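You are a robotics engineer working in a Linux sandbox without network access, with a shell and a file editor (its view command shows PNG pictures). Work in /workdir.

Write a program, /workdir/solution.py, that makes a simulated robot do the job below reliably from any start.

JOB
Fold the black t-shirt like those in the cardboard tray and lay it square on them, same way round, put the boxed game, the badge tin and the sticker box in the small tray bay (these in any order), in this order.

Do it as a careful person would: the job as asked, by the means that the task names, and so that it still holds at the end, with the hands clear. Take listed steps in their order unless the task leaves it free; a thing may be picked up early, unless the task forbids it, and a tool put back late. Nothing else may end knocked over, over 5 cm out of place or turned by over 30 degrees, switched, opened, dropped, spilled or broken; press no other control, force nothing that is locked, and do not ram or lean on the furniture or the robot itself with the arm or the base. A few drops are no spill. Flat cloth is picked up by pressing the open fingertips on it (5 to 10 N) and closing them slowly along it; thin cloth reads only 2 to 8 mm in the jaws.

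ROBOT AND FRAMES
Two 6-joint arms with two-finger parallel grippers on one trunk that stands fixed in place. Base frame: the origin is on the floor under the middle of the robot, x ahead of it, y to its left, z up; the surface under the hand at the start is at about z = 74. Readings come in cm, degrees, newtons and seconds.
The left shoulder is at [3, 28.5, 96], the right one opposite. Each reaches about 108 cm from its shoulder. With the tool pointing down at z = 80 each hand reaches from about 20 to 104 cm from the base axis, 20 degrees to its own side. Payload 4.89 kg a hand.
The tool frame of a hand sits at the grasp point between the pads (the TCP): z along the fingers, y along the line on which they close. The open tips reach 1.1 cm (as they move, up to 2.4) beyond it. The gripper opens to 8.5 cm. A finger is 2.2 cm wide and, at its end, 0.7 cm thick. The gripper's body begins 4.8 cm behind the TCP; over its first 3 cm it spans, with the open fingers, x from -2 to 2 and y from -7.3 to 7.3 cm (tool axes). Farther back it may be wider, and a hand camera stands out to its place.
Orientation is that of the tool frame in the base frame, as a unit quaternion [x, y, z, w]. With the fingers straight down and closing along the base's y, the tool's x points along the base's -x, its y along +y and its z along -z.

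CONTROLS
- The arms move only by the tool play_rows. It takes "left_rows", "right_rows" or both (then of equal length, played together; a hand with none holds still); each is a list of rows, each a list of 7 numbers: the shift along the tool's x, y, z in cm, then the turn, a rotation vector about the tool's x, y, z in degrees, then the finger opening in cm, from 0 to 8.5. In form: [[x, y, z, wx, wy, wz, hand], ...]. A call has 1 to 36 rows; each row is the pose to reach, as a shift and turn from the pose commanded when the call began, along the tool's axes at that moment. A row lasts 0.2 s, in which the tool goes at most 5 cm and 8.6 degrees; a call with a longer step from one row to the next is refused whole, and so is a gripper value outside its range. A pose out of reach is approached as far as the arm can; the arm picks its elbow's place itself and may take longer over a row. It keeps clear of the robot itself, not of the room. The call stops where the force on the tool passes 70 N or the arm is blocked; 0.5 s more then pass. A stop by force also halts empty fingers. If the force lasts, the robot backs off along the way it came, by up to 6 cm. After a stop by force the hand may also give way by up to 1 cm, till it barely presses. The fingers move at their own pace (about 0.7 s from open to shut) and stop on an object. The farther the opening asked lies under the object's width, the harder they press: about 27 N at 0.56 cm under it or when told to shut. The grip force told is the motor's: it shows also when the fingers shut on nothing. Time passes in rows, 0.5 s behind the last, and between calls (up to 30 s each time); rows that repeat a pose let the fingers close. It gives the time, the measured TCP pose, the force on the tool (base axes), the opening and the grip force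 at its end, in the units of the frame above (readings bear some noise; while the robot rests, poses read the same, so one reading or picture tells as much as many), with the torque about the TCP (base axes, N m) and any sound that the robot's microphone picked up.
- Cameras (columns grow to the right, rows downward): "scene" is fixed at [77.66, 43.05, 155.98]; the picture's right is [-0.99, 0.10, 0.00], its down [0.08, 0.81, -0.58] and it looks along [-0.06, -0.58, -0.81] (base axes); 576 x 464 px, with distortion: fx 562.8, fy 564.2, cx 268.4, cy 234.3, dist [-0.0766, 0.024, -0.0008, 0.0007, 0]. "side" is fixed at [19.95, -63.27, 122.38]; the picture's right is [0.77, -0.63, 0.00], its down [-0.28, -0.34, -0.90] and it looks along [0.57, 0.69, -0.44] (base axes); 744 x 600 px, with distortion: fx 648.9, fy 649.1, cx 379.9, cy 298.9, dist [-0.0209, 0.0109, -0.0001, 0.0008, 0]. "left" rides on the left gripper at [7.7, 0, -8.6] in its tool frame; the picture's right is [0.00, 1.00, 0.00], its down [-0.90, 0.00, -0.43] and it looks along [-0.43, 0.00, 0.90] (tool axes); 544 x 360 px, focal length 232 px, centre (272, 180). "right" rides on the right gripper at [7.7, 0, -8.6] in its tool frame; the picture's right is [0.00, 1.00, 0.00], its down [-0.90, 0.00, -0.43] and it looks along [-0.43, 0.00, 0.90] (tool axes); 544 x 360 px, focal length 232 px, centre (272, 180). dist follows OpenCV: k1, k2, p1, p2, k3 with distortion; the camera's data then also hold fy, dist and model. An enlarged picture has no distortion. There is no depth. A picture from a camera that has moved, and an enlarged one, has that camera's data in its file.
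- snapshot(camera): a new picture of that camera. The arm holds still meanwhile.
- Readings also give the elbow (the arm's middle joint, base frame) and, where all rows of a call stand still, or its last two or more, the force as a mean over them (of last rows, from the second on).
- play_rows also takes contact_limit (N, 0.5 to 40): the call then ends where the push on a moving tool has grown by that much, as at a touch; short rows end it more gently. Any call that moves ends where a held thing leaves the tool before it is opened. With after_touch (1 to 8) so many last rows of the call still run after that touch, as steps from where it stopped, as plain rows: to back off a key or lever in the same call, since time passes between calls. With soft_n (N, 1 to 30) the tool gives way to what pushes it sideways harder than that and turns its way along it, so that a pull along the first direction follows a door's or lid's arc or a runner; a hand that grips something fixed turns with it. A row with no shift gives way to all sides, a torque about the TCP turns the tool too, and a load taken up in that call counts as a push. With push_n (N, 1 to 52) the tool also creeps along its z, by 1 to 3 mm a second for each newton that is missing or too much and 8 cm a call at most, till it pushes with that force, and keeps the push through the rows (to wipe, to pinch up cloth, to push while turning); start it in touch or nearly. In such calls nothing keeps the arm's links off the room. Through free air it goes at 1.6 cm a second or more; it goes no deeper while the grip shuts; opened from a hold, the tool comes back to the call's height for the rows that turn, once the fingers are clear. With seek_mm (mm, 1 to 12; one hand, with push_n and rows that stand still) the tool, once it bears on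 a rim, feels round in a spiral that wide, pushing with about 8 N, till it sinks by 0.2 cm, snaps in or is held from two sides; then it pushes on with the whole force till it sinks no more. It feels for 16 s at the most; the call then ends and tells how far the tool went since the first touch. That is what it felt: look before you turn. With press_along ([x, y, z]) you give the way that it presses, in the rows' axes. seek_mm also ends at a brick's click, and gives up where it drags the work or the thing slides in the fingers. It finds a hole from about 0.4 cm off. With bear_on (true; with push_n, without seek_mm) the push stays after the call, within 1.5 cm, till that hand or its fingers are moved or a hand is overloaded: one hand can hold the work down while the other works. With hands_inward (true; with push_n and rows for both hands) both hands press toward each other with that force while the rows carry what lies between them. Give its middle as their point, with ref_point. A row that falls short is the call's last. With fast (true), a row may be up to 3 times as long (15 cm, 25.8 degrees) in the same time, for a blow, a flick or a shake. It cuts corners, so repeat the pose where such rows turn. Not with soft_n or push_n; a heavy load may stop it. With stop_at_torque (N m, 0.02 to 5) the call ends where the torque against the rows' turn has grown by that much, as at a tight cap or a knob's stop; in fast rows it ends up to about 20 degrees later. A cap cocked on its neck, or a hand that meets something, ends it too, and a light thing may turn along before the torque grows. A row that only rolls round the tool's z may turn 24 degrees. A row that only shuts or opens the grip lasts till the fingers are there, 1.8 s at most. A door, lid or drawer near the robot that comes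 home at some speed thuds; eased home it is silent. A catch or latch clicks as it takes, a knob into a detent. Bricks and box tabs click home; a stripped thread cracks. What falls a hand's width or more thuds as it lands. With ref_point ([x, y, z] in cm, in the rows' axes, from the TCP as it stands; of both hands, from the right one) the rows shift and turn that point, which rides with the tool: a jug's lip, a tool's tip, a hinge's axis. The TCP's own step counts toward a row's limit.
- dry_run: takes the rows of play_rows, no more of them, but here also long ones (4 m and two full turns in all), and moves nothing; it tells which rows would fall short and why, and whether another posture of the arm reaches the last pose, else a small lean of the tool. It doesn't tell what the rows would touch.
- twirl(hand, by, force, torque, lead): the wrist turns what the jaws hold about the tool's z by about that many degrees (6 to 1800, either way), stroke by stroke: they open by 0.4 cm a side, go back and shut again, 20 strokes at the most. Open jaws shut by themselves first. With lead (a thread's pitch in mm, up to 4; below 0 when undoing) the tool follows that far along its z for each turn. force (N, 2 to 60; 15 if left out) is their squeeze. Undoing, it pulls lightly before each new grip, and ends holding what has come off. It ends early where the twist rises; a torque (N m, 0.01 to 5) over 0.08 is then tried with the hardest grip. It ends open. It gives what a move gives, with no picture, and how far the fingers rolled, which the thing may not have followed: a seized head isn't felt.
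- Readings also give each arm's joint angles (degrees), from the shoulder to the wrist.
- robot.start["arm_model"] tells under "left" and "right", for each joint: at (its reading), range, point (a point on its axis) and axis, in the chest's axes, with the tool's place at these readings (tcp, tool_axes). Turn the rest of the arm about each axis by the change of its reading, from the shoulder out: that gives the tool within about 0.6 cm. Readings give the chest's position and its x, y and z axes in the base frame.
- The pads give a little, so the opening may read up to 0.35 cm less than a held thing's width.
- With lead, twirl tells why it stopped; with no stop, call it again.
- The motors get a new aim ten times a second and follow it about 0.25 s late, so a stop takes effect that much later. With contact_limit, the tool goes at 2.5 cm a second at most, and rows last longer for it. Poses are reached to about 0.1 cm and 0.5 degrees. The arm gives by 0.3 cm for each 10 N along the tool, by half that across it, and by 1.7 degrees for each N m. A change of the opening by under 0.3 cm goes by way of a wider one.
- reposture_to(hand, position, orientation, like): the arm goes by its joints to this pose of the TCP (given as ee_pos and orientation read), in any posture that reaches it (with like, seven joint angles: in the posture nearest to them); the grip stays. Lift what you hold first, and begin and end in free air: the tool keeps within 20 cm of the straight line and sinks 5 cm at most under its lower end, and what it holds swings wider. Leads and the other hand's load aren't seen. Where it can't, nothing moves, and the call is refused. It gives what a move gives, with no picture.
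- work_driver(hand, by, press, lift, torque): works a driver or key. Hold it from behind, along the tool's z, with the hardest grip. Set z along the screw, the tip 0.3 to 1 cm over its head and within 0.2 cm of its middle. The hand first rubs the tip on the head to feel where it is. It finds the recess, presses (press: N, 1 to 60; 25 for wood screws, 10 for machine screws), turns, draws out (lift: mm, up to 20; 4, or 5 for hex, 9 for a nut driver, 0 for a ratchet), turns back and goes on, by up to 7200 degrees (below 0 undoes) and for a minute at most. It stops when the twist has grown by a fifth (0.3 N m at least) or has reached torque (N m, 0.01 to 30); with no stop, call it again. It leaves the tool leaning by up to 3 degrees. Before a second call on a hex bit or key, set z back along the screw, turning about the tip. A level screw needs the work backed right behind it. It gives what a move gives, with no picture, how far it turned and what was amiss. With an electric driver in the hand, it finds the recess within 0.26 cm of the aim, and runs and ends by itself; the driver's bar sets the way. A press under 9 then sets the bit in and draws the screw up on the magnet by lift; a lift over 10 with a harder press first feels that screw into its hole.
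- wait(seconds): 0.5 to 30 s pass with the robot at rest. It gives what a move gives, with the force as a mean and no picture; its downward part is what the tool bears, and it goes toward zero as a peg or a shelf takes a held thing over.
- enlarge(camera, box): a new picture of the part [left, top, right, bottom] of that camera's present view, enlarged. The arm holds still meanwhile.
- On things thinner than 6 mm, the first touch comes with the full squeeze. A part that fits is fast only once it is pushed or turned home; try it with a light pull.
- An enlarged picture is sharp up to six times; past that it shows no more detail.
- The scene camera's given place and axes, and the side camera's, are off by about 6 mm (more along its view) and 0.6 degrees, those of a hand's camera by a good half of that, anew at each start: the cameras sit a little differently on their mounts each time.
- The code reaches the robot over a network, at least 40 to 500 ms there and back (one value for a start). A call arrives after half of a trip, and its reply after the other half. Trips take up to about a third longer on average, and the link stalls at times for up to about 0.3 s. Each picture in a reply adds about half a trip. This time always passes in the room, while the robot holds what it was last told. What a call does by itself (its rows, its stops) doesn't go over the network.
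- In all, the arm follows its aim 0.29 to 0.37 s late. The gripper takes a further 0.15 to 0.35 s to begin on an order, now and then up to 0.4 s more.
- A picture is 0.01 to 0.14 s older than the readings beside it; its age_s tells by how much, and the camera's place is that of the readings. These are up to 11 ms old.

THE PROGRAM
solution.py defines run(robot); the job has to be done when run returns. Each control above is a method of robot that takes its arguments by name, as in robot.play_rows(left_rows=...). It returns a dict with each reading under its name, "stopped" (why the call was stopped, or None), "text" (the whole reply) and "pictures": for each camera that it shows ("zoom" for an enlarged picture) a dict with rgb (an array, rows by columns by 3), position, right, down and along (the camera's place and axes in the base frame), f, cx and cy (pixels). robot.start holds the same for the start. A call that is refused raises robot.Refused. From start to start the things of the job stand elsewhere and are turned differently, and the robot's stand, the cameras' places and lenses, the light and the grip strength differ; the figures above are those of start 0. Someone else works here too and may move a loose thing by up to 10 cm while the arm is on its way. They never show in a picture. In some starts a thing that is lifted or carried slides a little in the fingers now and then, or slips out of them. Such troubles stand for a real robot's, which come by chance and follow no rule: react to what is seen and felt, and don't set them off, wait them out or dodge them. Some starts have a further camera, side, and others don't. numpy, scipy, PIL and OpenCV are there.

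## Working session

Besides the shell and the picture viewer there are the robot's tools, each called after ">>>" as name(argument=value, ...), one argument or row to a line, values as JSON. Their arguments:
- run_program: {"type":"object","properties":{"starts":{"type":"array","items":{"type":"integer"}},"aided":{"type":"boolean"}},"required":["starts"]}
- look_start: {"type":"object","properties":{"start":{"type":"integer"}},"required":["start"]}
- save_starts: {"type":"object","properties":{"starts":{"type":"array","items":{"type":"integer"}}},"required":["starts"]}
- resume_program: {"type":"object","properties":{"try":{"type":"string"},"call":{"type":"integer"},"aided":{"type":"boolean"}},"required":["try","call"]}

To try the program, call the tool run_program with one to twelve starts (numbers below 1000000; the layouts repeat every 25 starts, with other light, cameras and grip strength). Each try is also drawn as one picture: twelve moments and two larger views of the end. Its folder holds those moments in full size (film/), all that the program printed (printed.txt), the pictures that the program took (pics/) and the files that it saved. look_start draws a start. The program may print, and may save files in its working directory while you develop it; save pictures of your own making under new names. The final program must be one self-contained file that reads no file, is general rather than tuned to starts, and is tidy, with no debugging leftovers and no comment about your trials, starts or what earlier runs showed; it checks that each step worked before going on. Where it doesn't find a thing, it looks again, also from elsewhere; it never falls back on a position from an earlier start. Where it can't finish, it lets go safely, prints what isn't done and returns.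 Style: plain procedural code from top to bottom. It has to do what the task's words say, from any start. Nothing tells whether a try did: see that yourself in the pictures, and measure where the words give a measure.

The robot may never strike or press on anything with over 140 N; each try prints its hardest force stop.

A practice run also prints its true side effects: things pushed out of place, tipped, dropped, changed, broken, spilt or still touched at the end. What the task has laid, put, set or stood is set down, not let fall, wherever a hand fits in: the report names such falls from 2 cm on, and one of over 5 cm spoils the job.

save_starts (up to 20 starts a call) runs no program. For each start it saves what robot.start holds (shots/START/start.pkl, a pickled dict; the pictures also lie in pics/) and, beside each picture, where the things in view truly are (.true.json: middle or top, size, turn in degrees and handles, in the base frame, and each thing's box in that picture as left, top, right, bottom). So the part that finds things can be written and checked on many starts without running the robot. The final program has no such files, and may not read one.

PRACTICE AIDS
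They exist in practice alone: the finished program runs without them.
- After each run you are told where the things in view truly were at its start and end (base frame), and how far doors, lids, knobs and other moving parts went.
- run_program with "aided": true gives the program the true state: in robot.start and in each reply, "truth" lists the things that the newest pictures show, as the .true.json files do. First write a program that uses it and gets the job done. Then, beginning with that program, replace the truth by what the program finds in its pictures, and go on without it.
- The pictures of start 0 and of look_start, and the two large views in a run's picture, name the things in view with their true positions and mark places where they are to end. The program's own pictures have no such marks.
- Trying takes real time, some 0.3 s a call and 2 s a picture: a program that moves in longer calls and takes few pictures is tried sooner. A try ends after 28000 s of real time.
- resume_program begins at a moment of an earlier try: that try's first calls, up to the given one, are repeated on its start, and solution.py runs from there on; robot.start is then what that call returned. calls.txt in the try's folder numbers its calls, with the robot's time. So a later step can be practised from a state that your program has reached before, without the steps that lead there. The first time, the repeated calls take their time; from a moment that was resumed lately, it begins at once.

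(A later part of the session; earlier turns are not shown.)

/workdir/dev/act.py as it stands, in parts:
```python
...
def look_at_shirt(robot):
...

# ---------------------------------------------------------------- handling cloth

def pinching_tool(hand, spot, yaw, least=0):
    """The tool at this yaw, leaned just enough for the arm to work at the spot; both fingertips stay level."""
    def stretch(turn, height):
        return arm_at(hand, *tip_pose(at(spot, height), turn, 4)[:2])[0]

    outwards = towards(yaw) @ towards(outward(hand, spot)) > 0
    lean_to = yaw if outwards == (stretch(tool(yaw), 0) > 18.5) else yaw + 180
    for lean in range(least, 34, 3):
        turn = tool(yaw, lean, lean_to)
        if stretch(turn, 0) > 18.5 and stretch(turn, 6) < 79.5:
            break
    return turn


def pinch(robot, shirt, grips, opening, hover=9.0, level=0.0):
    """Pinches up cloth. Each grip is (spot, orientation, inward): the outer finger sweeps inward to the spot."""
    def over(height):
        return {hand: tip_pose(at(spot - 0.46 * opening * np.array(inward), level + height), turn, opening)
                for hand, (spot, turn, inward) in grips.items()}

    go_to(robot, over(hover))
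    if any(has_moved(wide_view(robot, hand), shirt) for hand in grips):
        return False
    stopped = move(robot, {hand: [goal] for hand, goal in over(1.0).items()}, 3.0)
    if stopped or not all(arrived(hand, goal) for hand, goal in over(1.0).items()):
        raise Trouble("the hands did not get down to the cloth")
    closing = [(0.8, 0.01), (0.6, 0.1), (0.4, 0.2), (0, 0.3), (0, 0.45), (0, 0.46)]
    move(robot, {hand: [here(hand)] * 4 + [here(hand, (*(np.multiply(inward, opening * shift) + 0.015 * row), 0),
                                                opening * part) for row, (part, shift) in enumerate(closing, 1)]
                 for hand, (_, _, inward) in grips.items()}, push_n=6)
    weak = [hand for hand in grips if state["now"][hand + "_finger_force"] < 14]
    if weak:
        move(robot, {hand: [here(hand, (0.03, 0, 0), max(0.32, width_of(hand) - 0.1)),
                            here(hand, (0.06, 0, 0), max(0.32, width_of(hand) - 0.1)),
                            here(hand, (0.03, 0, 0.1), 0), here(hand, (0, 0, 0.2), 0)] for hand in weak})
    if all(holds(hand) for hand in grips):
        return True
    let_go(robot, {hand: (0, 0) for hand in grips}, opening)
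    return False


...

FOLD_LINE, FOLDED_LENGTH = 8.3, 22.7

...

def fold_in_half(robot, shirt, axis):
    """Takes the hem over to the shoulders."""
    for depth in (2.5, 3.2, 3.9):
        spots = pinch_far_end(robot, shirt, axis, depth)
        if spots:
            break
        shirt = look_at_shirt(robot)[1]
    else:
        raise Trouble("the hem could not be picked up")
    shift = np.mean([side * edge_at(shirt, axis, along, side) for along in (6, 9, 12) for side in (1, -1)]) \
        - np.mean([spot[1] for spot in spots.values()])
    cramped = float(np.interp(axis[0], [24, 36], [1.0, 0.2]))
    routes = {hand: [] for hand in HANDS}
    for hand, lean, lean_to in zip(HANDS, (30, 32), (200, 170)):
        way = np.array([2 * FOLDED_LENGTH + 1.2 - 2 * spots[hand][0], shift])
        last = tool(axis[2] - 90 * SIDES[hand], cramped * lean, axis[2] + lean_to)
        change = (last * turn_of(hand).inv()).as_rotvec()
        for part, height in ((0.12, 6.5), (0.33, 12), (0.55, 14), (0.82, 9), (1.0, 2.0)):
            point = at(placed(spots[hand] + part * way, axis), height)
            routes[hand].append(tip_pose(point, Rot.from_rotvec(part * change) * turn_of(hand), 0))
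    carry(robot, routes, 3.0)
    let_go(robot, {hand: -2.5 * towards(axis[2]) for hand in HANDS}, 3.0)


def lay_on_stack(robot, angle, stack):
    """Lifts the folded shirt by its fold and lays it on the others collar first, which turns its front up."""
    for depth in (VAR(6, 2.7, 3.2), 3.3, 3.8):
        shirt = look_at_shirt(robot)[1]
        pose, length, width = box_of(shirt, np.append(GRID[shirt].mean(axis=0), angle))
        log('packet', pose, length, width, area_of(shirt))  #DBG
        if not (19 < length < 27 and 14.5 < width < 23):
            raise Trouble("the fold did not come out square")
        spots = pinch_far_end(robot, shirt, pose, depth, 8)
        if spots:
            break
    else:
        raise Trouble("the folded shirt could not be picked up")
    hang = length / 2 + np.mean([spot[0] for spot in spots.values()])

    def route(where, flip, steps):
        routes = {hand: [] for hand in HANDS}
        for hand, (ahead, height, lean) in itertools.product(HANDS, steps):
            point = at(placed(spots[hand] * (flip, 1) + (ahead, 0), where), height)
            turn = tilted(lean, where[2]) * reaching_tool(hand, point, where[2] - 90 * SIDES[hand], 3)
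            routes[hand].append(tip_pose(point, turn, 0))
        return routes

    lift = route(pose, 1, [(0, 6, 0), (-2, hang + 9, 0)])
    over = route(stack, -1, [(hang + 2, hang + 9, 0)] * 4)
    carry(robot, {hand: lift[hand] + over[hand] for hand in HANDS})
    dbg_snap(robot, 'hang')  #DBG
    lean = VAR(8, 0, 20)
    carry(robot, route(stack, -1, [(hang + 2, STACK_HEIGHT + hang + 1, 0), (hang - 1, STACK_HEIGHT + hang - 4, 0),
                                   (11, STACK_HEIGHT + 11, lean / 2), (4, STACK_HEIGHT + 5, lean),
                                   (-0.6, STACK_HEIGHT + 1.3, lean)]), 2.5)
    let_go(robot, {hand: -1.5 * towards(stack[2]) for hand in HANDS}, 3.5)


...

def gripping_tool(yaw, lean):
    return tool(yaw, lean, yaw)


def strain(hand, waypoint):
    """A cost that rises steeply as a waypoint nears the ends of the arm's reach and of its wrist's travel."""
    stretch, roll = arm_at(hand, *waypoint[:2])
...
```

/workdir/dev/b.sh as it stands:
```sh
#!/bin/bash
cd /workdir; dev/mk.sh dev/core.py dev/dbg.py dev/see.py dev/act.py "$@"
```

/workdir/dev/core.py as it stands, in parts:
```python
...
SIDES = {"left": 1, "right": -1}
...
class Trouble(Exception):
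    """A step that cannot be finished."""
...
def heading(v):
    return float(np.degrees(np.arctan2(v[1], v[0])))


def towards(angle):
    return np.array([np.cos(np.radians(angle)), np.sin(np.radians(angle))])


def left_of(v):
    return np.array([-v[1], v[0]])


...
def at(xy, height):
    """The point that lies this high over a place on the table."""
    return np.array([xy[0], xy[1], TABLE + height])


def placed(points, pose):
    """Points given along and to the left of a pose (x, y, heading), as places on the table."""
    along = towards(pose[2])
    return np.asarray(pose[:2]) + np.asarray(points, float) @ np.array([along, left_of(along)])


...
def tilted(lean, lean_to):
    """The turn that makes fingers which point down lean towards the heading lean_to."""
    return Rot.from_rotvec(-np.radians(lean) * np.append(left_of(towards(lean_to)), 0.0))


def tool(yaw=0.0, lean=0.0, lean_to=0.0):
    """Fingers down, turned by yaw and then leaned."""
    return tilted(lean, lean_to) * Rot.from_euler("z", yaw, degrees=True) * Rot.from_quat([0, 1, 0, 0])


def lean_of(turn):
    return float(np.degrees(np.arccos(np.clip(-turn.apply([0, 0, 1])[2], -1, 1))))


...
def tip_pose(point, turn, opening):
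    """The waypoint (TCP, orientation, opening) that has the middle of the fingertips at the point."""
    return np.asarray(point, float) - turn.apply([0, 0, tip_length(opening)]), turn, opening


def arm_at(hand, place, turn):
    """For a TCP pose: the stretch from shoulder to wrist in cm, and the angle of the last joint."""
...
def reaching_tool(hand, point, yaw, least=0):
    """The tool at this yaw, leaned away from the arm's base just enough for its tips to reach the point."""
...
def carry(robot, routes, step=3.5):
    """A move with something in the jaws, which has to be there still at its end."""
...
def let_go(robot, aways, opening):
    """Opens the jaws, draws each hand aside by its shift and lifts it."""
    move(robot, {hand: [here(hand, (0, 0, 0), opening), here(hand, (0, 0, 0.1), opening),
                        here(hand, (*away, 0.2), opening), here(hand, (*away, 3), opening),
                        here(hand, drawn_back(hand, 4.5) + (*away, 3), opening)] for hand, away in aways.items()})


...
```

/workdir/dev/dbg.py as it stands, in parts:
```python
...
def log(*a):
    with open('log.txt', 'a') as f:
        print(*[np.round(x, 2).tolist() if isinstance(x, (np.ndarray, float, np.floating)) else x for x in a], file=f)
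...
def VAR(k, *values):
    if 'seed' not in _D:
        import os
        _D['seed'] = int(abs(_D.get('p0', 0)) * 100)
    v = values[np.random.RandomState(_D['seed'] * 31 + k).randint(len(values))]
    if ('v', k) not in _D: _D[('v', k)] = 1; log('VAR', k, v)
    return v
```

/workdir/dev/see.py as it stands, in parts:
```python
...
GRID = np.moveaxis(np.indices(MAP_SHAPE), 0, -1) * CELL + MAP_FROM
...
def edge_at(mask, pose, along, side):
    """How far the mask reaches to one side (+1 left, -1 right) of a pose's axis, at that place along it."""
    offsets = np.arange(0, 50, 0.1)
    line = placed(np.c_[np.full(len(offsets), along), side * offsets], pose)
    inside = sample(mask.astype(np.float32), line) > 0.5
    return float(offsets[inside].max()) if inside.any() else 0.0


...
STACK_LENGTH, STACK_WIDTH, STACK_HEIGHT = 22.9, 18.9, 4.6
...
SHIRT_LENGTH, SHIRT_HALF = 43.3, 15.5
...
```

```bash
cd /workdir && cat dev/t5.py; cat dev/t2.py; cat dev/plan.py; cat dev/ends.sh; cat dev/l.sh
```

```text
# item detection statistics on dumped pictures
import sys,glob,pickle,numpy as np,collections
sys.path.insert(0,'/workdir/dev'); from montage import montage
for f in ('core','see'): exec(open(f'/workdir/dev/{f}.py').read())
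out=[]; log=lambda *a: out.append(a); dbg_true=lambda n:''
from multiprocessing import Pool
def one(d):
    R=[]; L=open(d+'/log.txt').read().split('\n')
    for i,l in enumerate(L):
        if l.startswith('PIC'): k,fn=l.split()[1:]
        for n in SIZES:
            if l.startswith(n) and 'TRUE' in l:
                f=f'{d}/d{int(k):02d}_{fn}.pkl'; p=pickle.load(open(f,'rb')); state.update(mat=p['mat'],tray=p['tray']); t=p['truth'][n]; c=np.array(t['centre'])
                out.clear(); r=find_thing(n,p,c[:2],14); m=out[0][1][0] if len(out[0])>2 else 9
                R.append((fn,n,m,np.linalg.norm(r[0][:2]-c[:2]) if r else 9, bool(r) and r[1]==SIZES[n],f,c))
    return R
R=sum(Pool(8).map(one,sorted(sum([glob.glob('/workdir/runs/'+p) for p in sys.argv[1:]],[]))),[])
G=collections.defaultdict(list)
for r in R: G[r[:2]].append(r)
for k,v in sorted(G.items()): print(k,len(v),'miss',np.round(np.percentile([r[2] for r in v],[50,90,100]),2),'err',np.round(np.percentile([r[3] for r in v],[50,90,100]),2),'wrong size',sum(not r[4] for r in v))
ims=[];L=[]
for r in sorted(R,key=lambda r:-r[2]-(not r[4]))[:16]:
    p=pickle.load(open(r[5],'rb')); im=np.ascontiguousarray(p['rgb'][...,::-1]); m=colour_of(r[1],p).astype(np.uint8)
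    c=project(p,r[6]); s=int(7*p['f']/((r[6]-p['position'])@p['along']))
    im=cv2.resize(cv2.getRectSubPix(im,(2*s,2*s),tuple(c)),(230,230)); m=cv2.resize(cv2.getRectSubPix(m*255,(2*s,2*s),tuple(c)),(230,230))>127
    cv2.drawContours(im,cv2.findContours(m.astype(np.uint8),cv2.RETR_LIST,cv2.CHAIN_APPROX_NONE)[0],-1,(255,0,255),1); ims.append(im); L.append(r[5].split('start')[1][:7]+f' {r[2]} {r[3]:.1f}')
cv2.imwrite('/workdir/view/out.png',montage(ims,8,None,L))
# kinematic dry run of the cloth steps with synthetic masks
import sys,os,pickle; sys.path.insert(0,'/workdir/dev'); os.chdir('/workdir')
from mock import Mock
exec(open('/workdir/solution.py').read())
os.makedirs('/tmp/m',exist_ok=True); os.chdir('/tmp/m'); open('log.txt','w')
dbg_snap=lambda *a,**k:None; has_moved=lambda *a:False; view=wide_view=lambda *a:None
def report(r,*a):
    print(*a,r.r['t'])
    for nm,w,d in r.hist:
        if w[0]<3.5 or any(v[0]<17 or v[1]>80.5 or v[2]>168 for v in d.values()): print('   ',nm,w,{h[0]:np.round(v).astype(int).tolist() for h,v in d.items()})
def fresh():
    r=Mock(0); r.verbose=False; set_up(r); state['mat']=np.array([off+(26,-68),off+(82,-11.4)]); state['tray']=stack+(6,0,0); look_at_shirt(r); return r
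for off,col,st in [((-5,5),(21,-34,0),(37,6,0)),((-5,5),(21.5,-41,9),(38,9,0)),((-5,-5),(23,-44,6),(38,-6,0)),((0,-5),(27,-49,3),(44,-2,-10)),((5,15),(33,-25,0),(53,20,4)),((0,10),(27,-29,3),(45,6,12))]:
  off=np.array(off); stack=np.array(st,float); place_for_shirt=lambda room:np.array(col,float); room=np.full(MAP_SHAPE,20.)
  axis=np.array(col,float); P=lambda a:np.append(placed((a,0),axis),axis[2]); strip=rectangle(P(22),43,16.6); shirt_in=lambda *a:rectangle(P(11.5),22,17)
  if 'rec' in sys.argv:
    y=max(-27,-20.7+off[1])-31; x=53+0.4*off[0]
    for pair in [[(x+9,y+27),(x-20,y)],[(x-10,y+26),(x+20,y)],[(x-21,y+25),(x+21,y+25)],placed([(12,21),(12,-21)],axis)]:
        r=fresh(); g=grips_on(r,[np.array(pair,float)])
        if g: spread_out(r,None,g,room)
        report(r,off,np.round(pair).tolist(),g and [round(lean_of(v[1])) for v in g.values()])
    r=fresh(); lay_by_hem(r,None,dict(zip(HANDS,placed([(43,13),(43,-13)],axis))),room,0); report(r,'relay')
    r=fresh(); bring_to_middle(r,rectangle(stack,10,10),6.6); report(r,'bring')
    continue
  for up in (0,1):
    r=fresh(); spread_out(r,None,grips_on(r,[np.array([off+(42.3,-20.7),off+(54.7,-42.3)])]),room); look_at_shirt(r)
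    c=[off*(0.4,1)+(37,-23.),off*(0.4,1)+(63.2,-22.)] if not up else [off*(0.4,1)+(65,-21.),off*(0.4,1)+(38.8,-22.)]
    if 'narrow' in sys.argv: c=[c[0]+2*unit(c[1]-c[0])-(0,4*(1-up)),c[1]-2*unit(c[1]-c[0])-(0,4*up)]
    lay_by_hem(r,None,dict(zip(HANDS,c)),room,up); look_at_shirt(r)
    if not up:
        flat=rectangle(P(22),43,31)|rectangle(P(11),8,42)
        for sd in (1,-1): fold_over(r,flat,axis,sd,41); fold_over(r,flat,axis,sd,11.5,slide=-1.5,beyond=5)
        fold_in_half(r,strip,axis); lay_on_stack(r,axis[2],stack)
    report(r,off,col,up)
# plan.py cols 'glob'... : rectified, cropped views of the shirt in dumped pictures
import sys,glob,pickle,cv2,numpy as np
sys.path.insert(0,'/workdir/dev')
from montage import montage
for f in ('core','see'): exec(open(f'/workdir/dev/{f}.py').read())
def log(*a): pass
lut=(255*(np.arange(256)/255)**0.6).astype(np.uint8)
cols,w=int(sys.argv[1]),int(sys.argv[2]); ims=[];L=[]
for pat in sys.argv[3:]:
    for f in sorted(glob.glob('/workdir/runs/'+pat)):
        if not f.endswith('pkl'): continue
        p=pickle.load(open(f,'rb')); state.update(mat=p['mat'],tray=p['tray'])
        hgt=p['position'][2]-74
        if hgt>65:
            s=shirt_in(p); c=(GRID[s].min(0)+GRID[s].max(0))/2; r=max(16,np.ptp(GRID[s],axis=0).max()/2+3); z=0.4
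        else: c=placed((-5,0),p['tray']); r=18; z=5.5
        u=np.linspace(r,-r,w); X,Y=np.meshgrid(c[0]+u,c[1]+u,indexing='ij')
        px=project(p,np.dstack([X,Y,np.full(X.shape,74+z)])).astype(np.float32)
        im=lut[cv2.remap(np.ascontiguousarray(p['rgb'][...,::-1]),px,None,cv2.INTER_CUBIC)]
        ims.append(im); L.append(f.split('runs/')[1][:-4].replace('start','s').split('_look')[0])
cv2.imwrite('/workdir/view/out.png',montage(ims,cols,None,L))
#!/bin/bash
# ends.sh run 'regex' cols w : rectified view of the last look before each log line that matches
cd /workdir; a=()
for d in runs/$1_start*; do for k in $(awk "/^PIC.*look_with/{k=\$2} /$2/{print k}" $d/log.txt | uniq); do a+=("${d#runs/}/d$(printf %02d $k)_*"); done; done
python3 dev/plan.py ${3:-6} ${4:-310} "${a[@]}"
#!/bin/bash
# l.sh run pattern [width]
for d in /workdir/runs/$1_start*; do echo "== ${d##*start}"; grep -E "$2" $d/log.txt | sed 's/real=[0-9]* //; s/np.float64//g; s/; the commanded pose.*//' | cut -c1-${3:-200}; done
```

```bash
cd /workdir && dev/l.sh 013 '^(VAR (9|11)|fold |edges|far end|packet|end )' 130 | head -260
```

```text
== 200
VAR 9 slide
fold -1 [11.5, 16.9] [10.0, -0.3]
edges [7.7, 7.7, 7.7, 7.5, 7.5, 7.2, 9.3, 11.1, 13.6, 11.1]
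fold -1 [37.0, 11.7] [40.06, 3.0]
edges [7.6, 7.7, 7.7, 7.7, 7.7, 7.5, 7.5, 6.8, 6.5, 6.1]
VAR 11 slide
fold 1 [11.5, 19.0] [10.0, -2.4]
edges [8.1, 7.9, 7.8, 7.6, 7.6, 7.3, 7.0, 8.5, 11.8, 10.2]
fold 1 [37.0, 10.0] [40.06, 3.0]
edges [8.1, 8.1, 7.8, 7.6, 7.6, 7.5, 7.3, 7.0, 6.7, 5.9]
far end left 43.3 6.0 6.2 [40.3, 6.5] 15.0
far end right 42.4 6.0 6.2 [39.8, -6.7] 3.0
packet [39.77, -41.84, 5.85] 22.04 15.73 339.19
far end left 10.7 7.7 7.8 [7.4, 6.55] 3.0
far end right 11.0 7.7 7.8 [7.7, -6.65] 3.0
end [43.8, -1.76, 3.16] [44.24, -1.09, 4.97] 22.64 17.31 0.0 99.69 [-1.99, 1.01]
== 201
VAR 9 hem
fold -1 [41.12, 13.5] [39.12, 3.1]
fold -1 [11.5, 19.3] [11.5, -2.7]
edges [8.2, 8.4, 8.6, 9.0, 9.2, 9.4, 9.4, 9.8, 9.2, 8.5]
VAR 11 slide
fold 1 [11.5, 17.9] [10.0, -1.3]
edges [9.2, 9.0, 8.8, 8.4, 8.2, 8.0, 8.1, 9.4, 12.4, 11.5]
fold 1 [38.0, 10.8] [41.12, 3.0]
edges [9.2, 9.0, 8.8, 8.4, 8.4, 8.3, 8.1, 7.9, 7.2, 6.8]
far end left 43.7 6.8 8.6 [41.0, 5.7] 6.0
far end right 43.4 6.8 8.6 [40.8, -7.5] 3.0
packet [38.14, -31.52, -2.24] 22.54 17.99 393.56
far end left 11.2 9.2 9.8 [7.9, 7.2] 3.0
far end right 10.7 9.2 9.8 [7.4, -7.8] 3.0
end [39.02, 4.27, -2.69] [39.9, 3.87, -1.37] 22.84 19.43 0.0 102.56 [-1.21, -0.55]
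== 202
VAR 9 hem
fold -1 [41.73, 13.0] [39.73, 3.6]
fold -1 [11.5, 15.9] [11.5, 0.7]
edges [8.4, 8.3, 8.5, 8.6, 9.0, 8.9, 9.1, 9.5, 8.9, 8.0]
VAR 11 slide
fold 1 [11.5, 20.5] [10.0, -3.9]
edges [9.0, 8.8, 8.4, 8.3, 8.1, 8.0, 7.6, 7.2, 7.3, 8.7]
far end left 44.1 8.9 8.0 [41.1, 7.05] 15.0
far end right 44.2 8.9 8.0 [41.6, -6.15] 3.0
packet [35.06, -41.88, -1.59] 22.56 18.09 395.94
far end left 11.1 9.2 9.5 [8.3, 7.2] 3.0
far end right 10.9 9.2 9.5 [8.1, -7.5] 3.0
end [38.95, 3.33, 5.53] [39.3, 4.59, 8.71] 24.56 19.82 5.75 100.25 [-2.48, 2.04]
== 204
VAR 9 slide
fold -1 [11.5, 21.0] [10.0, -4.4]
edges [8.9, 8.6, 8.4, 8.1, 7.9, 8.1, 9.8, 11.6, 14.0, 8.8]
fold -1 [37.0, 12.2] [40.69, 3.0]
edges [8.9, 8.6, 8.4, 8.1, 7.9, 7.8, 7.3, 7.1, 7.1, 7.0]
VAR 11 slide
fold 1 [11.5, 16.4] [10.0, 0.2]
edges [9.0, 9.0, 8.8, 8.5, 8.8, 8.8, 8.6, 10.8, 13.1, 13.1]
fold 1 [38.0, 12.2] [40.69, 3.0]
edges [9.0, 9.0, 8.8, 8.8, 9.0, 9.3, 9.3, 9.3, 8.8, 8.1]
far end left 43.0 8.3 7.1 [40.4, 7.2] 3.0
far end right 42.6 8.3 7.1 [40.0, -6.0] 3.0
packet [45.61, -24.42, 2.33] 22.74 17.51 384.44
far end left 11.0 8.4 8.7 [8.2, 6.45] 3.0
far end right 11.2 8.4 8.7 [8.4, -6.75] 3.0
end [53.15, 19.05, 4.55] [53.9, 18.59, -0.19] 23.12 18.75 0.44 97.0 [-1.19, -0.82]
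== 205
VAR 9 slide
fold -1 [11.5, 16.2] [10.0, 0.4]
edges [8.7, 8.6, 8.4, 8.1, 7.8, 8.6, 9.8, 12.1, 14.3, 11.3]
fold -1 [38.0, 13.1] [41.22, 3.0]
edges [8.7, 8.6, 8.6, 8.1, 8.1, 7.8, 7.3, 7.3, 7.5, 7.8]
VAR 11 hem
fold 1 [41.22, 14.0] [39.22, 2.6]
fold 1 [11.5, 16.9] [11.5, -0.3]
edges [8.6, 9.0, 9.0, 9.3, 9.6, 9.8, 9.8, 10.1, 10.0, 9.1]
far end left 44.0 9.0 7.8 [41.4, 7.2] 3.0
far end right 43.3 9.0 7.8 [40.7, -6.0] 3.0
packet [36.98, -31.33, 2.94] 22.42 18.15 391.5
far end left 10.9 9.3 9.4 [8.1, 7.3] 3.0
far end right 10.8 9.3 9.4 [8.0, -7.4] 3.0
end [37.39, 10.33, 2.64] [38.08, 9.55, -0.23] 23.1 19.69 1.5 99.94 [-2.38, -1.81]
== 206
VAR 9 slide
fold -1 [11.5, 16.9] [10.0, -0.3]
edges [7.8, 7.7, 7.5, 7.6, 7.4, 7.8, 7.9, 10.0, 12.9, 10.6]
fold -1 [37.0, 11.2] [39.67, 3.0]
edges [7.6, 7.7, 7.8, 7.6, 7.7, 8.0, 7.9, 7.7, 7.3, 7.1]
VAR 11 hem
fold 1 [39.67, 13.1] [37.67, 3.5]
fold 1 [11.5, 16.8] [11.5, -0.2]
edges [7.3, 7.7, 8.2, 8.6, 9.0, 9.1, 9.3, 9.4, 8.9, 8.5]
far end left 42.9 8.5 7.1 [40.3, 7.3] 3.0
far end right 43.2 8.5 7.1 [40.6, -5.9] 3.0
packet [34.83, -33.6, 4.55] 21.34 16.88 349.0
far end left 10.7 9.1 9.1 [7.9, 7.1] 3.0
far end right 10.2 9.1 9.1 [7.4, -7.1] 3.0
end [38.94, 7.62, -5.67] [39.37, 7.89, -4.03] 22.22 19.29 0.06 91.25 [-2.81, 0.01]
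== 207
VAR 9 hem
fold -1 [41.45, 12.4] [39.45, 4.2]
fold -1 [11.5, 17.1] [11.5, -0.5]
edges [8.3, 8.8, 8.6, 8.4, 8.2, 8.2, 8.2, 8.0, 8.1, 7.6]
VAR 11 hem
fold 1 [41.45, 13.1] [39.45, 3.5]
fold 1 [11.5, 20.3] [11.5, -3.7]
edges [8.2, 8.4, 8.6, 8.8, 9.0, 9.2, 9.2, 9.2, 9.4, 8.8]
far end left 44.2 8.5 7.4 [41.1, 7.15] 18.0
far end right 43.9 8.5 7.4 [41.3, -6.05] 3.0
packet [38.29, -42.37, 6.11] 22.02 17.85 381.56
far end left 10.8 9.5 9.3 [8.0, 7.5] 3.0
far end right 10.9 9.5 9.3 [8.1, -7.3] 3.0
end [43.92, -3.44, -8.47] [45.0, -3.18, -5.23] 23.66 20.49 2.25 90.56 [-2.53, 1.03]
== 209
VAR 9 hem
fold -1 [40.78, 13.4] [38.78, 3.2]
fold -1 [11.5, 16.8] [11.5, -0.2]
edges [7.5, 7.6, 8.0, 8.1, 8.2, 8.3, 8.2, 8.3, 8.4, 8.3]
VAR 11 over
fold 1 [11.5, 20.5] [11.5, -3.9]
edges [11.1, 18.6, 21.9, 20.3, 15.7, 15.6, 15.4, 15.3, 15.5, 15.6]
fold 1 [11.0, 19.5] [11.0, -2.9]
edges [10.9, 18.1, 21.9, 20.3, 15.9, 15.6, 15.4, 15.5, 15.5, 15.6]
fold 1 [12.0, 19.8] [12.0, -3.2]
edges [8.0, 8.2, 7.4, 8.0, 8.2, 8.1, 8.2, 8.1, 8.7, 11.1]
fold 1 [39.0, 8.7] [40.78, 3.0]
edges [8.0, 8.2, 7.4, 8.0, 8.2, 8.3, 8.2, 8.1, 8.2, 8.1]
far end left 43.6 8.1 8.3 [40.9, 6.5] 6.0
far end right 43.2 8.1 8.3 [40.6, -6.7] 3.0
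packet [38.87, -33.28, -1.5] 22.24 17.16 369.06
far end left 10.6 9.0 8.6 [7.3, 7.0] 3.0
far end right 11.1 9.0 8.6 [7.8, -6.6] 3.0
end [37.17, 10.11, 3.37] [37.96, 10.46, 6.62] 23.7 18.75 0.06 97.62 [-1.84, 0.96]
== 211
VAR 9 hem
fold -1 [41.35, 13.4] [39.35, 3.2]
fold -1 [11.5, 17.7] [11.5, -1.1]
edges [7.1, 7.7, 8.2, 8.4, 8.6, 8.5, 8.4, 8.9, 8.3, 7.6]
VAR 11 slide
fold 1 [11.5, 21.0] [10.0, -4.4]
edges [9.4, 9.3, 9.1, 8.8, 8.7, 8.5, 8.3, 8.1, 7.7, 7.5]
far end left 44.7 7.4 7.5 [42.0, 6.55] 6.0
far end right 44.0 7.4 7.5 [41.4, -6.65] 3.0
packet [36.67, -36.53, 1.22] 21.66 17.65 349.06
far end left 9.5 9.0 8.5 [6.7, 7.0] 3.0
far end right 11.0 9.0 8.5 [8.2, -6.5] 3.0
end [37.53, 2.77, -1.39] [38.27, 3.38, -0.2] 22.7 18.85 0.0 96.75 [-3.07, 1.25]
== 218
VAR 9 slide
fold -1 [11.5, 16.1] [10.0, 0.5]
edges [9.3, 9.2, 9.0, 8.9, 8.7, 8.3, 8.2, 9.7, 12.9, 10.5]
fold -1 [36.0, 10.4] [40.75, 3.0]
edges [8.8, 8.7, 8.8, 8.9, 8.7, 8.8, 8.9, 8.5, 8.1, 7.7]
VAR 11 slide
fold 1 [11.5, 18.6] [10.0, -2.0]
edges [7.8, 7.7, 7.6, 7.3, 7.2, 7.1, 8.0, 11.0, 13.8, 12.9]
fold 1 [38.0, 12.2] [40.75, 3.0]
edges [7.8, 7.7, 7.6, 7.5, 7.4, 7.3, 7.0, 6.6, 6.3, 5.9]
far end left 43.1 5.9 7.2 [40.4, 5.95] 6.0
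far end right 43.7 5.9 7.2 [41.1, -7.25] 3.0
far end left 41.7 5.0 7.5 [38.3, 5.35] 6.0
far end right 41.3 5.0 7.5 [38.0, -7.85] 3.0
far end left 40.1 4.8 7.4 [36.1, 5.3] 3.0
far end right 40.0 4.8 7.4 [36.0, -7.9] 3.0
packet [39.09, -34.51, 0.76] 22.5 16.68 366.38
far end left 11.1 8.5 7.9 [7.8, 6.9] 3.0
far end right 10.9 8.5 7.9 [7.6, -6.3] 3.0
end [41.59, 3.97, -1.33] [42.3, 3.83, -2.64] 22.7 18.26 0.0 102.12 [-2.03, 0.58]
== 219
VAR 9 over
fold -1 [11.5, 14.1] [11.5, 2.5]
edges [4.7, 4.9, 5.3, 5.5, 6.2, 6.9, 8.3, 10.9, 14.3, 8.8]
fold -1 [37.0, 12.3] [41.08, 3.0]
edges [4.7, 5.0, 5.3, 5.5, 6.0, 6.6, 6.6, 7.5, 7.2, 7.4]
== 224
VAR 9 slide
fold -1 [11.5, 21.3] [10.0, -4.7]
edges [9.2, 9.1, 8.9, 8.6, 8.6, 8.2, 8.2, 9.4, 13.0, 11.7]
fold -1 [37.0, 11.3] [40.49, 3.0]
edges [9.2, 9.1, 8.9, 8.8, 8.8, 8.7, 8.5, 8.4, 8.4, 8.1]
VAR 11 hem
fold 1 [40.49, 14.2] [38.49, 2.4]
fold 1 [11.5, 16.3] [11.5, 0.3]
edges [7.7, 7.9, 8.2, 8.7, 8.7, 8.9, 8.8, 8.8, 8.4, 7.4]
far end left 43.5 7.3 7.9 [40.6, 6.3] 12.0
far end right 43.9 7.3 7.9 [41.3, -6.9] 3.0
packet [38.29, -41.35, 15.62] 22.26 17.91 371.31
far end left 11.2 9.5 9.6 [7.9, 7.5] 3.0
far end right 9.6 9.5 9.6 [6.3, -7.6] 3.0
end [43.86, 0.44, 6.82] [43.66, 1.02, 8.41] 22.36 18.96 0.0 95.19 [-3.57, 0.1]
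```

```bash
cd /workdir && python3 - <<'E'
import re
s=open('dev/act.py').read()
a=s.index('def pinching_tool'); b=s.index('def pinch(robot')
s=s[:a]+'''def pinching_tool(hand, spot, yaw, wanted=0):
    """The tool at this yaw, with the lean nearest to the wanted one that lets the arm work at the spot."""
    def cost(lean):
        low, high = (arm_at(hand, *tip_pose(at(spot, height), gripping_tool(yaw, lean), 4)[:2])[0] for height in (0, 6))
        return abs(lean - wanted) + 100 * (max(0, 18.5 - low) + max(0, high - 79.5))

    return gripping_tool(yaw, min(range(-33, 34, 3), key=cost))


'''+s[b:]
s=s.replace('''def gripping_tool(yaw, lean):
    return tool(yaw, lean, yaw)


''','')
a=s.index('FOLD_LINE, FOLDED_LENGTH = '); b=s.index('def fold_in_half')
s=s[:a]+'''FOLD_LINE, FOLDED_LENGTH = 8.6, 22.7


def fold_over(robot, shirt, axis, side, along, end=None):
    """Turns the shirt's edge at this place over the fold line on its side, or to the given end; gives the new mask."""
    inward = -side * left_of(towards(axis[2]))
    upright = tool(axis[2], np.interp(axis[0] + along, [30, 42], [22, 0]), axis[2] + 180)
    for depth, tilt in ((1.9, 2), (2.5, 7), (3.1, 7)):
        begin = np.array([along, min(edge_at(shirt, axis, along + shift, side) for shift in (-0.8, 0.8)) - depth])
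        turn = tilted(tilt, heading(inward)) * upright
        log('fold', side, begin, end)  #DBG
        if pinch(robot, shirt, {"right": (placed(begin * (1, side), axis), turn, inward)}, depth + 1.6):
            break
        shirt = look_again(robot, shirt)
    else:
        raise Trouble("its side could not be picked up")
    way = np.array(end or (along - 1.2, 2 * FOLD_LINE - begin[1])) - begin
    rise = 0.35 * np.linalg.norm(way)
    arc = ((0.15, 0.7 * rise + 0.5), (0.5, rise + 0.8), (0.85, 0.7 * rise + 1), (1, 1.2))
    carry(robot, {"right": [tip_pose(at(placed((begin + part * way) * (1, side), axis), height), turn, 0)
                            for part, height in arc]}, 2.5)
    let_go(robot, {"right": 1.5 * inward}, 2.5)
    return look_at_shirt(robot)[1]


def fold_sides(robot, shirt, axis, length):
    """Folds both sides on to the back: by the sleeve, then wherever cloth still stands out."""
    places = np.arange(4.0, length - 1.5)
    corner = (length - 2.5, 2 * FOLD_LINE - SHIRT_HALF + 3.2)
    for side in (-1, 1):
        shirt = fold_over(robot, shirt, axis, side, 11.5)
        for goes_left in (3, 2, 1, 0):
            edges = np.array([edge_at(shirt, axis, place, side) for place in places])
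            log('edges', edges[::4])  #DBG
            if edges.max() < FOLD_LINE + 2.3 or not goes_left:
                break
            along = places[edges.argmax()]
            corner_out = along > 30 and edges.max() > edges[edges.argmax() - 12] + 2.3
            shirt = fold_over(robot, shirt, axis, side, along, corner if corner_out else None)
        if edges.max() > FOLD_LINE + 4.2 or edges[:-3].min() < FOLD_LINE - 3.5:
            raise Trouble("a side would not stay folded")
    return shirt


def pinch_far_end(robot, shirt, pose, depth, tilt=0.0):
    """Pinches up both corners of the shirt's far end; gives the spots held, as seen from the pose, or None."""
    def end_at(across):
        return edge_at(shirt, pose + (0, 0, 90), across, -1)

    left, right = (edge_at(shirt, pose, end_at(4 * side) - 3.5, side) for side in (1, -1))
    middle, half = (left - right) / 2, max(5.6, (left + right) / 2 - 1.9)
    spots, grips = {}, {}
    for hand, side in SIDES.items():
        across, end = middle + side * half, end_at(middle + side * (half - 1))
        corner = placed((end - depth, across), pose)
        yaw = pose[2] - side * (90 if lean_of(pinching_tool(hand, corner, pose[2] - 90 * side)) < 7 else 62)
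        turn = pinching_tool(hand, corner, yaw, splay(half))
        spots[hand] = np.array([end - depth - lean_of(turn) / 30, across])
        grips[hand] = (placed(spots[hand], pose), tilted(tilt, pose[2] + 180) * turn, towards(yaw - 90 * side))
        log('far end', hand, end, left, right, spots[hand], lean_of(turn))  #DBG
    return spots if pinch(robot, shirt, grips, depth + 2.2, hover=7) else None


'''+s[b:]
s=s.replace('''def pinch(robot, shirt, grips''','''def splay(half):
    """The lean that keeps the wrists clear of each other when each hand is this far from their middle."""
    return 3 if half > 6.6 else 6


def pinch(robot, shirt, grips''')
s=s.replace('''# ---------------------------------------------------------------- handling cloth
''','''def look_again(robot, shirt):
    """A new look at a shirt that should lie as it did."""
    seen = look_at_shirt(robot)[1]
    if np.linalg.norm(GRID[seen].mean(axis=0) - GRID[shirt].mean(axis=0)) > 2.5:
        raise Trouble("it has shifted")
    return seen


# ---------------------------------------------------------------- handling cloth
''')
s=s.replace('''        if spots:
            break
        shirt = look_at_shirt(robot)[1]
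    else:
        raise Trouble("the hem could''','''        if spots:
            break
        shirt = look_again(robot, shirt)
    else:
        raise Trouble("the hem could''')
s=s.replace("(VAR(6, 2.7, 3.2), 3.3, 3.8)","(3.0, 3.4, 3.8)")
s=s.replace('''    lean = VAR(8, 0, 20)
''','').replace("lean / 2), (4, STACK_HEIGHT + 5, lean),\n                                   (-0.6, STACK_HEIGHT + 1.3, lean)]","5), (4, STACK_HEIGHT + 5, 10),\n                                   (-0.6, STACK_HEIGHT + 1.3, 10)]")
s=s.replace("reaching_tool(hand, point, where[2] - 90 * SIDES[hand], 3)","reaching_tool(hand, point, where[2] - 90 * SIDES[hand], 3)")
open('dev/act.py','w').write(s)
c=open('dev/core.py').read()
c=c.replace('''def lean_of(turn):''','''def gripping_tool(yaw, lean):
    """The tool leaned about the line on which it closes, so that both fingertips stay level."""
    return tool(yaw, lean, yaw)


def lean_of(turn):''')
open('dev/core.py','w').write(c)
E
sed -i 's/fold_over(r,flat,axis,sd,41); fold_over(r,flat,axis,sd,11.5,slide=-1.5,beyond=5)/fold_over(r,flat,axis,sd,38,(41,5)); fold_over(r,flat,axis,sd,11.5)/' dev/t2.py
sed -i "s/strip=rectangle(P(22),43,16.6); shirt_in=lambda \*a:rectangle(P(11.5),22,17)/W=float(os.environ.get('W',17)); strip=rectangle(P(22),43,W); shirt_in=lambda *a:rectangle(P(11.5),22,max(W,15))/" dev/t2.py
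dev/b.sh; W=13 python3 dev/t2.py; echo; W=17.2 python3 dev/t2.py; cat dev/mock.py | head -80
```

```text
[-5  5] (21, -34, 0) 0 133.2
    carry<lay_on_stack (3.3, 'w3', 'w3', 1) {'l': [51, 72, 70], 'r': [22, 57, 111]}
[-5  5] (21, -34, 0) 1 46.6
[-5  5] (21.5, -41, 9) 0 134.6
    carry<lay_on_stack (2.1, 'w3', 'w2', 6) {'l': [51, 76, 74], 'r': [24, 60, 127]}
[-5  5] (21.5, -41, 9) 1 46.8
[-5 -5] (23, -44, 6) 0 133.6
    carry<lay_on_stack (1.9, 'w3', 'w2', 1) {'l': [58, 78, 60], 'r': [25, 52, 129]}
[-5 -5] (23, -44, 6) 1 46.6
[ 0 -5] (27, -49, 3) 0 134.6
    carry<lay_on_stack (3.4, 'w3', 'w2', 4) {'l': [62, 79, 74], 'r': [30, 56, 130]}
    carry<lay_on_stack (3.4, 'w3', 'w3', 0) {'l': [33, 61, 74], 'r': [32, 55, 61]}
[ 0 -5] (27, -49, 3) 1 46.6
[ 5 15] (33, -25, 0) 0 133.4
    travel<go_to (4.9, 'w3', 'w3', 8) {'l': [53, 81, 58], 'r': [59, 76, 94]}
    pinch<pinch_far_end (4.9, 'w3', 'w3', 0) {'l': [80, 81, 58], 'r': [59, 60, 94]}
    carry<lay_on_stack (3.3, 'w3', 'w3', 13) {'l': [58, 70, 84], 'r': [36, 77, 94]}
    carry<lay_on_stack (3.3, 'w3', 'w3', 0) {'l': [26, 57, 84], 'r': [53, 77, 60]}
[ 5 15] (33, -25, 0) 1 46.2
    travel<go_to (12.0, 'cam', 'w3', 0) {'l': [53, 81, 118], 'r': [62, 76, 98]}
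[ 0 10] (27, -29, 3) 0 133.4
    carry<lay_on_stack (3.4, 'w3', 'w3', 1) {'l': [55, 70, 63], 'r': [29, 65, 102]}
    carry<lay_on_stack (3.4, 'w3', 'w3', 0) {'l': [30, 54, 63], 'r': [36, 64, 73]}
[ 0 10] (27, -29, 3) 1 46.4

[-5  5] (21, -34, 0) 0 133.4
[-5  5] (21, -34, 0) 1 46.6
[-5  5] (21.5, -41, 9) 0 134.6
    carry<lay_on_stack (3.4, 'w3', 'w2', 8) {'l': [50, 75, 75], 'r': [24, 60, 128]}
[-5  5] (21.5, -41, 9) 1 46.8
[-5 -5] (23, -44, 6) 0 133.4
[-5 -5] (23, -44, 6) 1 46.6
[ 0 -5] (27, -49, 3) 0 134.0
    travel<go_to (5.8, 'w3', 'w1', 8) {'l': [53, 82, 35], 'r': [39, 72, 125]}
    pinch<pinch_far_end (5.8, 'w3', 'w1', 0) {'l': [82, 82, 35], 'r': [38, 38, 125]}
    pinch<pinch_far_end (5.6, 'w3', 'w2', 8) {'l': [80, 82, 35], 'r': [35, 38, 126]}
[ 0 -5] (27, -49, 3) 1 46.6
[ 5 15] (33, -25, 0) 0 133.6
    travel<go_to (6.1, 'w3', 'w3', 8) {'l': [53, 81, 58], 'r': [59, 76, 94]}
    pinch<pinch_far_end (6.1, 'w3', 'w3', 0) {'l': [81, 81, 58], 'r': [59, 60, 94]}
    pinch<pinch_far_end (6.1, 'w3', 'w3', 0) {'l': [79, 81, 58], 'r': [57, 59, 94]}
[ 5 15] (33, -25, 0) 1 46.2
    travel<go_to (12.0, 'cam', 'w3', 0) {'l': [53, 81, 118], 'r': [62, 76, 98]}
[ 0 10] (27, -29, 3) 0 133.6
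[ 0 10] (27, -29, 3) 1 46.4
import pickle, numpy as np
from scipy.spatial.transform import Rotation as Rot
import kin
class Refused(Exception): pass
class Mock:
    Refused=Refused
    def __init__(s, start=0):
        s.start=pickle.load(open(f'/workdir/shots/{start}/start.pkl','rb')); s.r=dict(s.start); s.span=44; s.verbose=True
    def play_rows(s, left_rows=None, right_rows=None, fast=False, contact_limit=None, **k):
        rows={'left':left_rows,'right':right_rows}; n=len(left_rows or right_rows); assert n<=36
        P0={h:(np.array(s.r[h+'_ee_pos']),Rot.from_quat(s.r[h+'_orientation'])) for h in rows}; P=dict(P0)
        worst=(99,); st={h:[] for h in rows}; r=dict(s.r); r['stopped']=None
        for i in range(n):
            for h in rows:
                if rows[h]:
                    w=rows[h][i]; q=(P0[h][0]+P0[h][1].apply(w[:3]),P0[h][1]*Rot.from_rotvec(w[3:6],degrees=True))
                    d=np.linalg.norm(q[0]-P[h][0]); a=np.degrees((P[h][1].inv()*q[1]).magnitude())
                    assert d<=5*(3 if fast else 1) and a<=8.6*(3 if fast else 1),(d,a)
                    P[h]=q; r[h+'_width']=max(w[6],0.35)
                st[h].append(kin.arm_at(h,*P[h]))
            c=kin.clear(P['left'],P['right'])
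            if c[0]<worst[0]: worst=c+(i,)
            if contact_limit and left_rows and right_rows and np.linalg.norm(P['left'][0]-P['right'][0])>s.span: r['stopped']='force'; break
        for h in rows: r[h+'_ee_pos']=P[h][0].tolist(); r[h+'_orientation']=P[h][1].as_quat().tolist(); r[h+'_finger_force']=20
        r['t']=round(r['t']+0.2*n+0.8,1); s.r=r
        import sys
        f=sys._getframe(2); nm=f.f_code.co_name+'<'+f.f_back.f_code.co_name
        if s.verbose: print(f"{nm:26s} t={r['t']:5.1f} n={n:2d}",worst,*[f"{h[0]}: st {min(x[0] for x in st[h]):.0f}..{max(x[0] for x in st[h]):.1f} roll {max(abs(x[1]) for x in st[h]):.0f}" for h in rows])
        s.hist=getattr(s,'hist',[])+[(nm,worst,{h:(min(x[0] for x in st[h]),max(x[0] for x in st[h]),max(abs(x[1]) for x in st[h])) for h in rows})]
        return r
    def enlarge(s,**k): return {'pictures':{'zoom':None}}
    def snapshot(s,camera): return {'pictures':s.start['pictures']}
    def dry_run(s,**rows):
        r,h,v=s.r,getattr(s,'hist',[]),s.verbose; s.verbose=False; s.play_rows(fast=True,**rows); nm,w,d=s.hist[-1]; s.r,s.hist,s.verbose=r,h,v
        return {'text':'fall short' if w[0]<2.5 or any(x[0]<15.5 or x[1]>81.3 for x in d.values()) else 'ok'}
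```

```bash
cd /workdir && python3 - <<'E'
s=open('dev/act.py').read()
s=s.replace('''            turn = tilted(lean, where[2]) * reaching_tool(hand, point, where[2] - 90 * SIDES[hand], 3)
''','''            yaw = where[2] - 90 * SIDES[hand]
            turn = tilted(lean, where[2]) * tilted(splay(half), yaw) * reaching_tool(hand, point, yaw)
''')
s=s.replace('''    hang = length / 2 + np.mean([spot[0] for spot in spots.values()])
''','''    hang = (length + spots["left"][0] + spots["right"][0]) / 2
    half = (spots["left"][1] - spots["right"][1]) / 2
''')
s=s.replace("STACK_HEIGHT + 11, 5), (4, STACK_HEIGHT + 5, 10)","STACK_HEIGHT + 11, 4), (4, STACK_HEIGHT + 5, 8)").replace("STACK_HEIGHT + 1.3, 10)","STACK_HEIGHT + 1.3, 8)")
open('dev/act.py','w').write(s)
E
dev/b.sh; W=13 python3 dev/t2.py | grep -B1 '^  '; echo; W=17.2 python3 dev/t2.py | grep -B1 '^  '; python3 dev/t5.py '013_*' '009_*'
```

```text
[ 5 15] (33, -25, 0) 0 133.2
    travel<go_to (4.9, 'w3', 'w3', 8) {'l': [53, 81, 58], 'r': [59, 76, 94]}
    pinch<pinch_far_end (4.9, 'w3', 'w3', 0) {'l': [80, 81, 58], 'r': [59, 60, 94]}
[ 5 15] (33, -25, 0) 1 46.2
    travel<go_to (12.0, 'cam', 'w3', 0) {'l': [53, 81, 118], 'r': [62, 76, 98]}

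[ 0 -5] (27, -49, 3) 0 133.8
    travel<go_to (5.8, 'w3', 'w1', 8) {'l': [53, 82, 35], 'r': [39, 72, 125]}
    pinch<pinch_far_end (5.8, 'w3', 'w1', 0) {'l': [82, 82, 35], 'r': [38, 38, 125]}
    pinch<pinch_far_end (5.6, 'w3', 'w2', 8) {'l': [80, 82, 35], 'r': [35, 38, 126]}
--
[ 5 15] (33, -25, 0) 0 133.4
    travel<go_to (6.1, 'w3', 'w3', 8) {'l': [53, 81, 58], 'r': [59, 76, 94]}
    pinch<pinch_far_end (6.1, 'w3', 'w3', 0) {'l': [81, 81, 58], 'r': [59, 60, 94]}
    pinch<pinch_far_end (6.1, 'w3', 'w3', 0) {'l': [79, 81, 58], 'r': [57, 59, 94]}
[ 5 15] (33, -25, 0) 1 46.2
    travel<go_to (12.0, 'cam', 'w3', 0) {'l': [53, 81, 118], 'r': [62, 76, 98]}
('look_down_on', 'badge tin') 15 miss [0.03 0.04 0.05] err [0.31 0.52 0.7 ] wrong size 0
('look_down_on', 'boxed game') 15 miss [0.08 0.09 0.11] err [0.3  0.61 0.65] wrong size 0
('look_down_on', 'sticker box') 15 miss [0.07 0.1  0.12] err [0.22 0.45 0.54] wrong size 0
('look_with', 'badge tin') 60 miss [0.05 0.08 0.08] err [0.38 0.84 1.03] wrong size 0
('look_with', 'boxed game') 60 miss [0.22 0.3  0.36] err [0.44 0.96 1.25] wrong size 0
('look_with', 'sticker box') 60 miss [0.14 0.18 0.19] err [0.39 0.74 0.95] wrong size 0
('pick_up', 'badge tin') 15 miss [0.04 0.06 0.08] err [0.3  0.49 0.55] wrong size 0
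('pick_up', 'boxed game') 15 miss [0.33 0.42 0.48] err [0.45 0.87 1.65] wrong size 1
('pick_up', 'sticker box') 15 miss [0.08 0.16 0.21] err [0.28 0.53 0.84] wrong size 0
```

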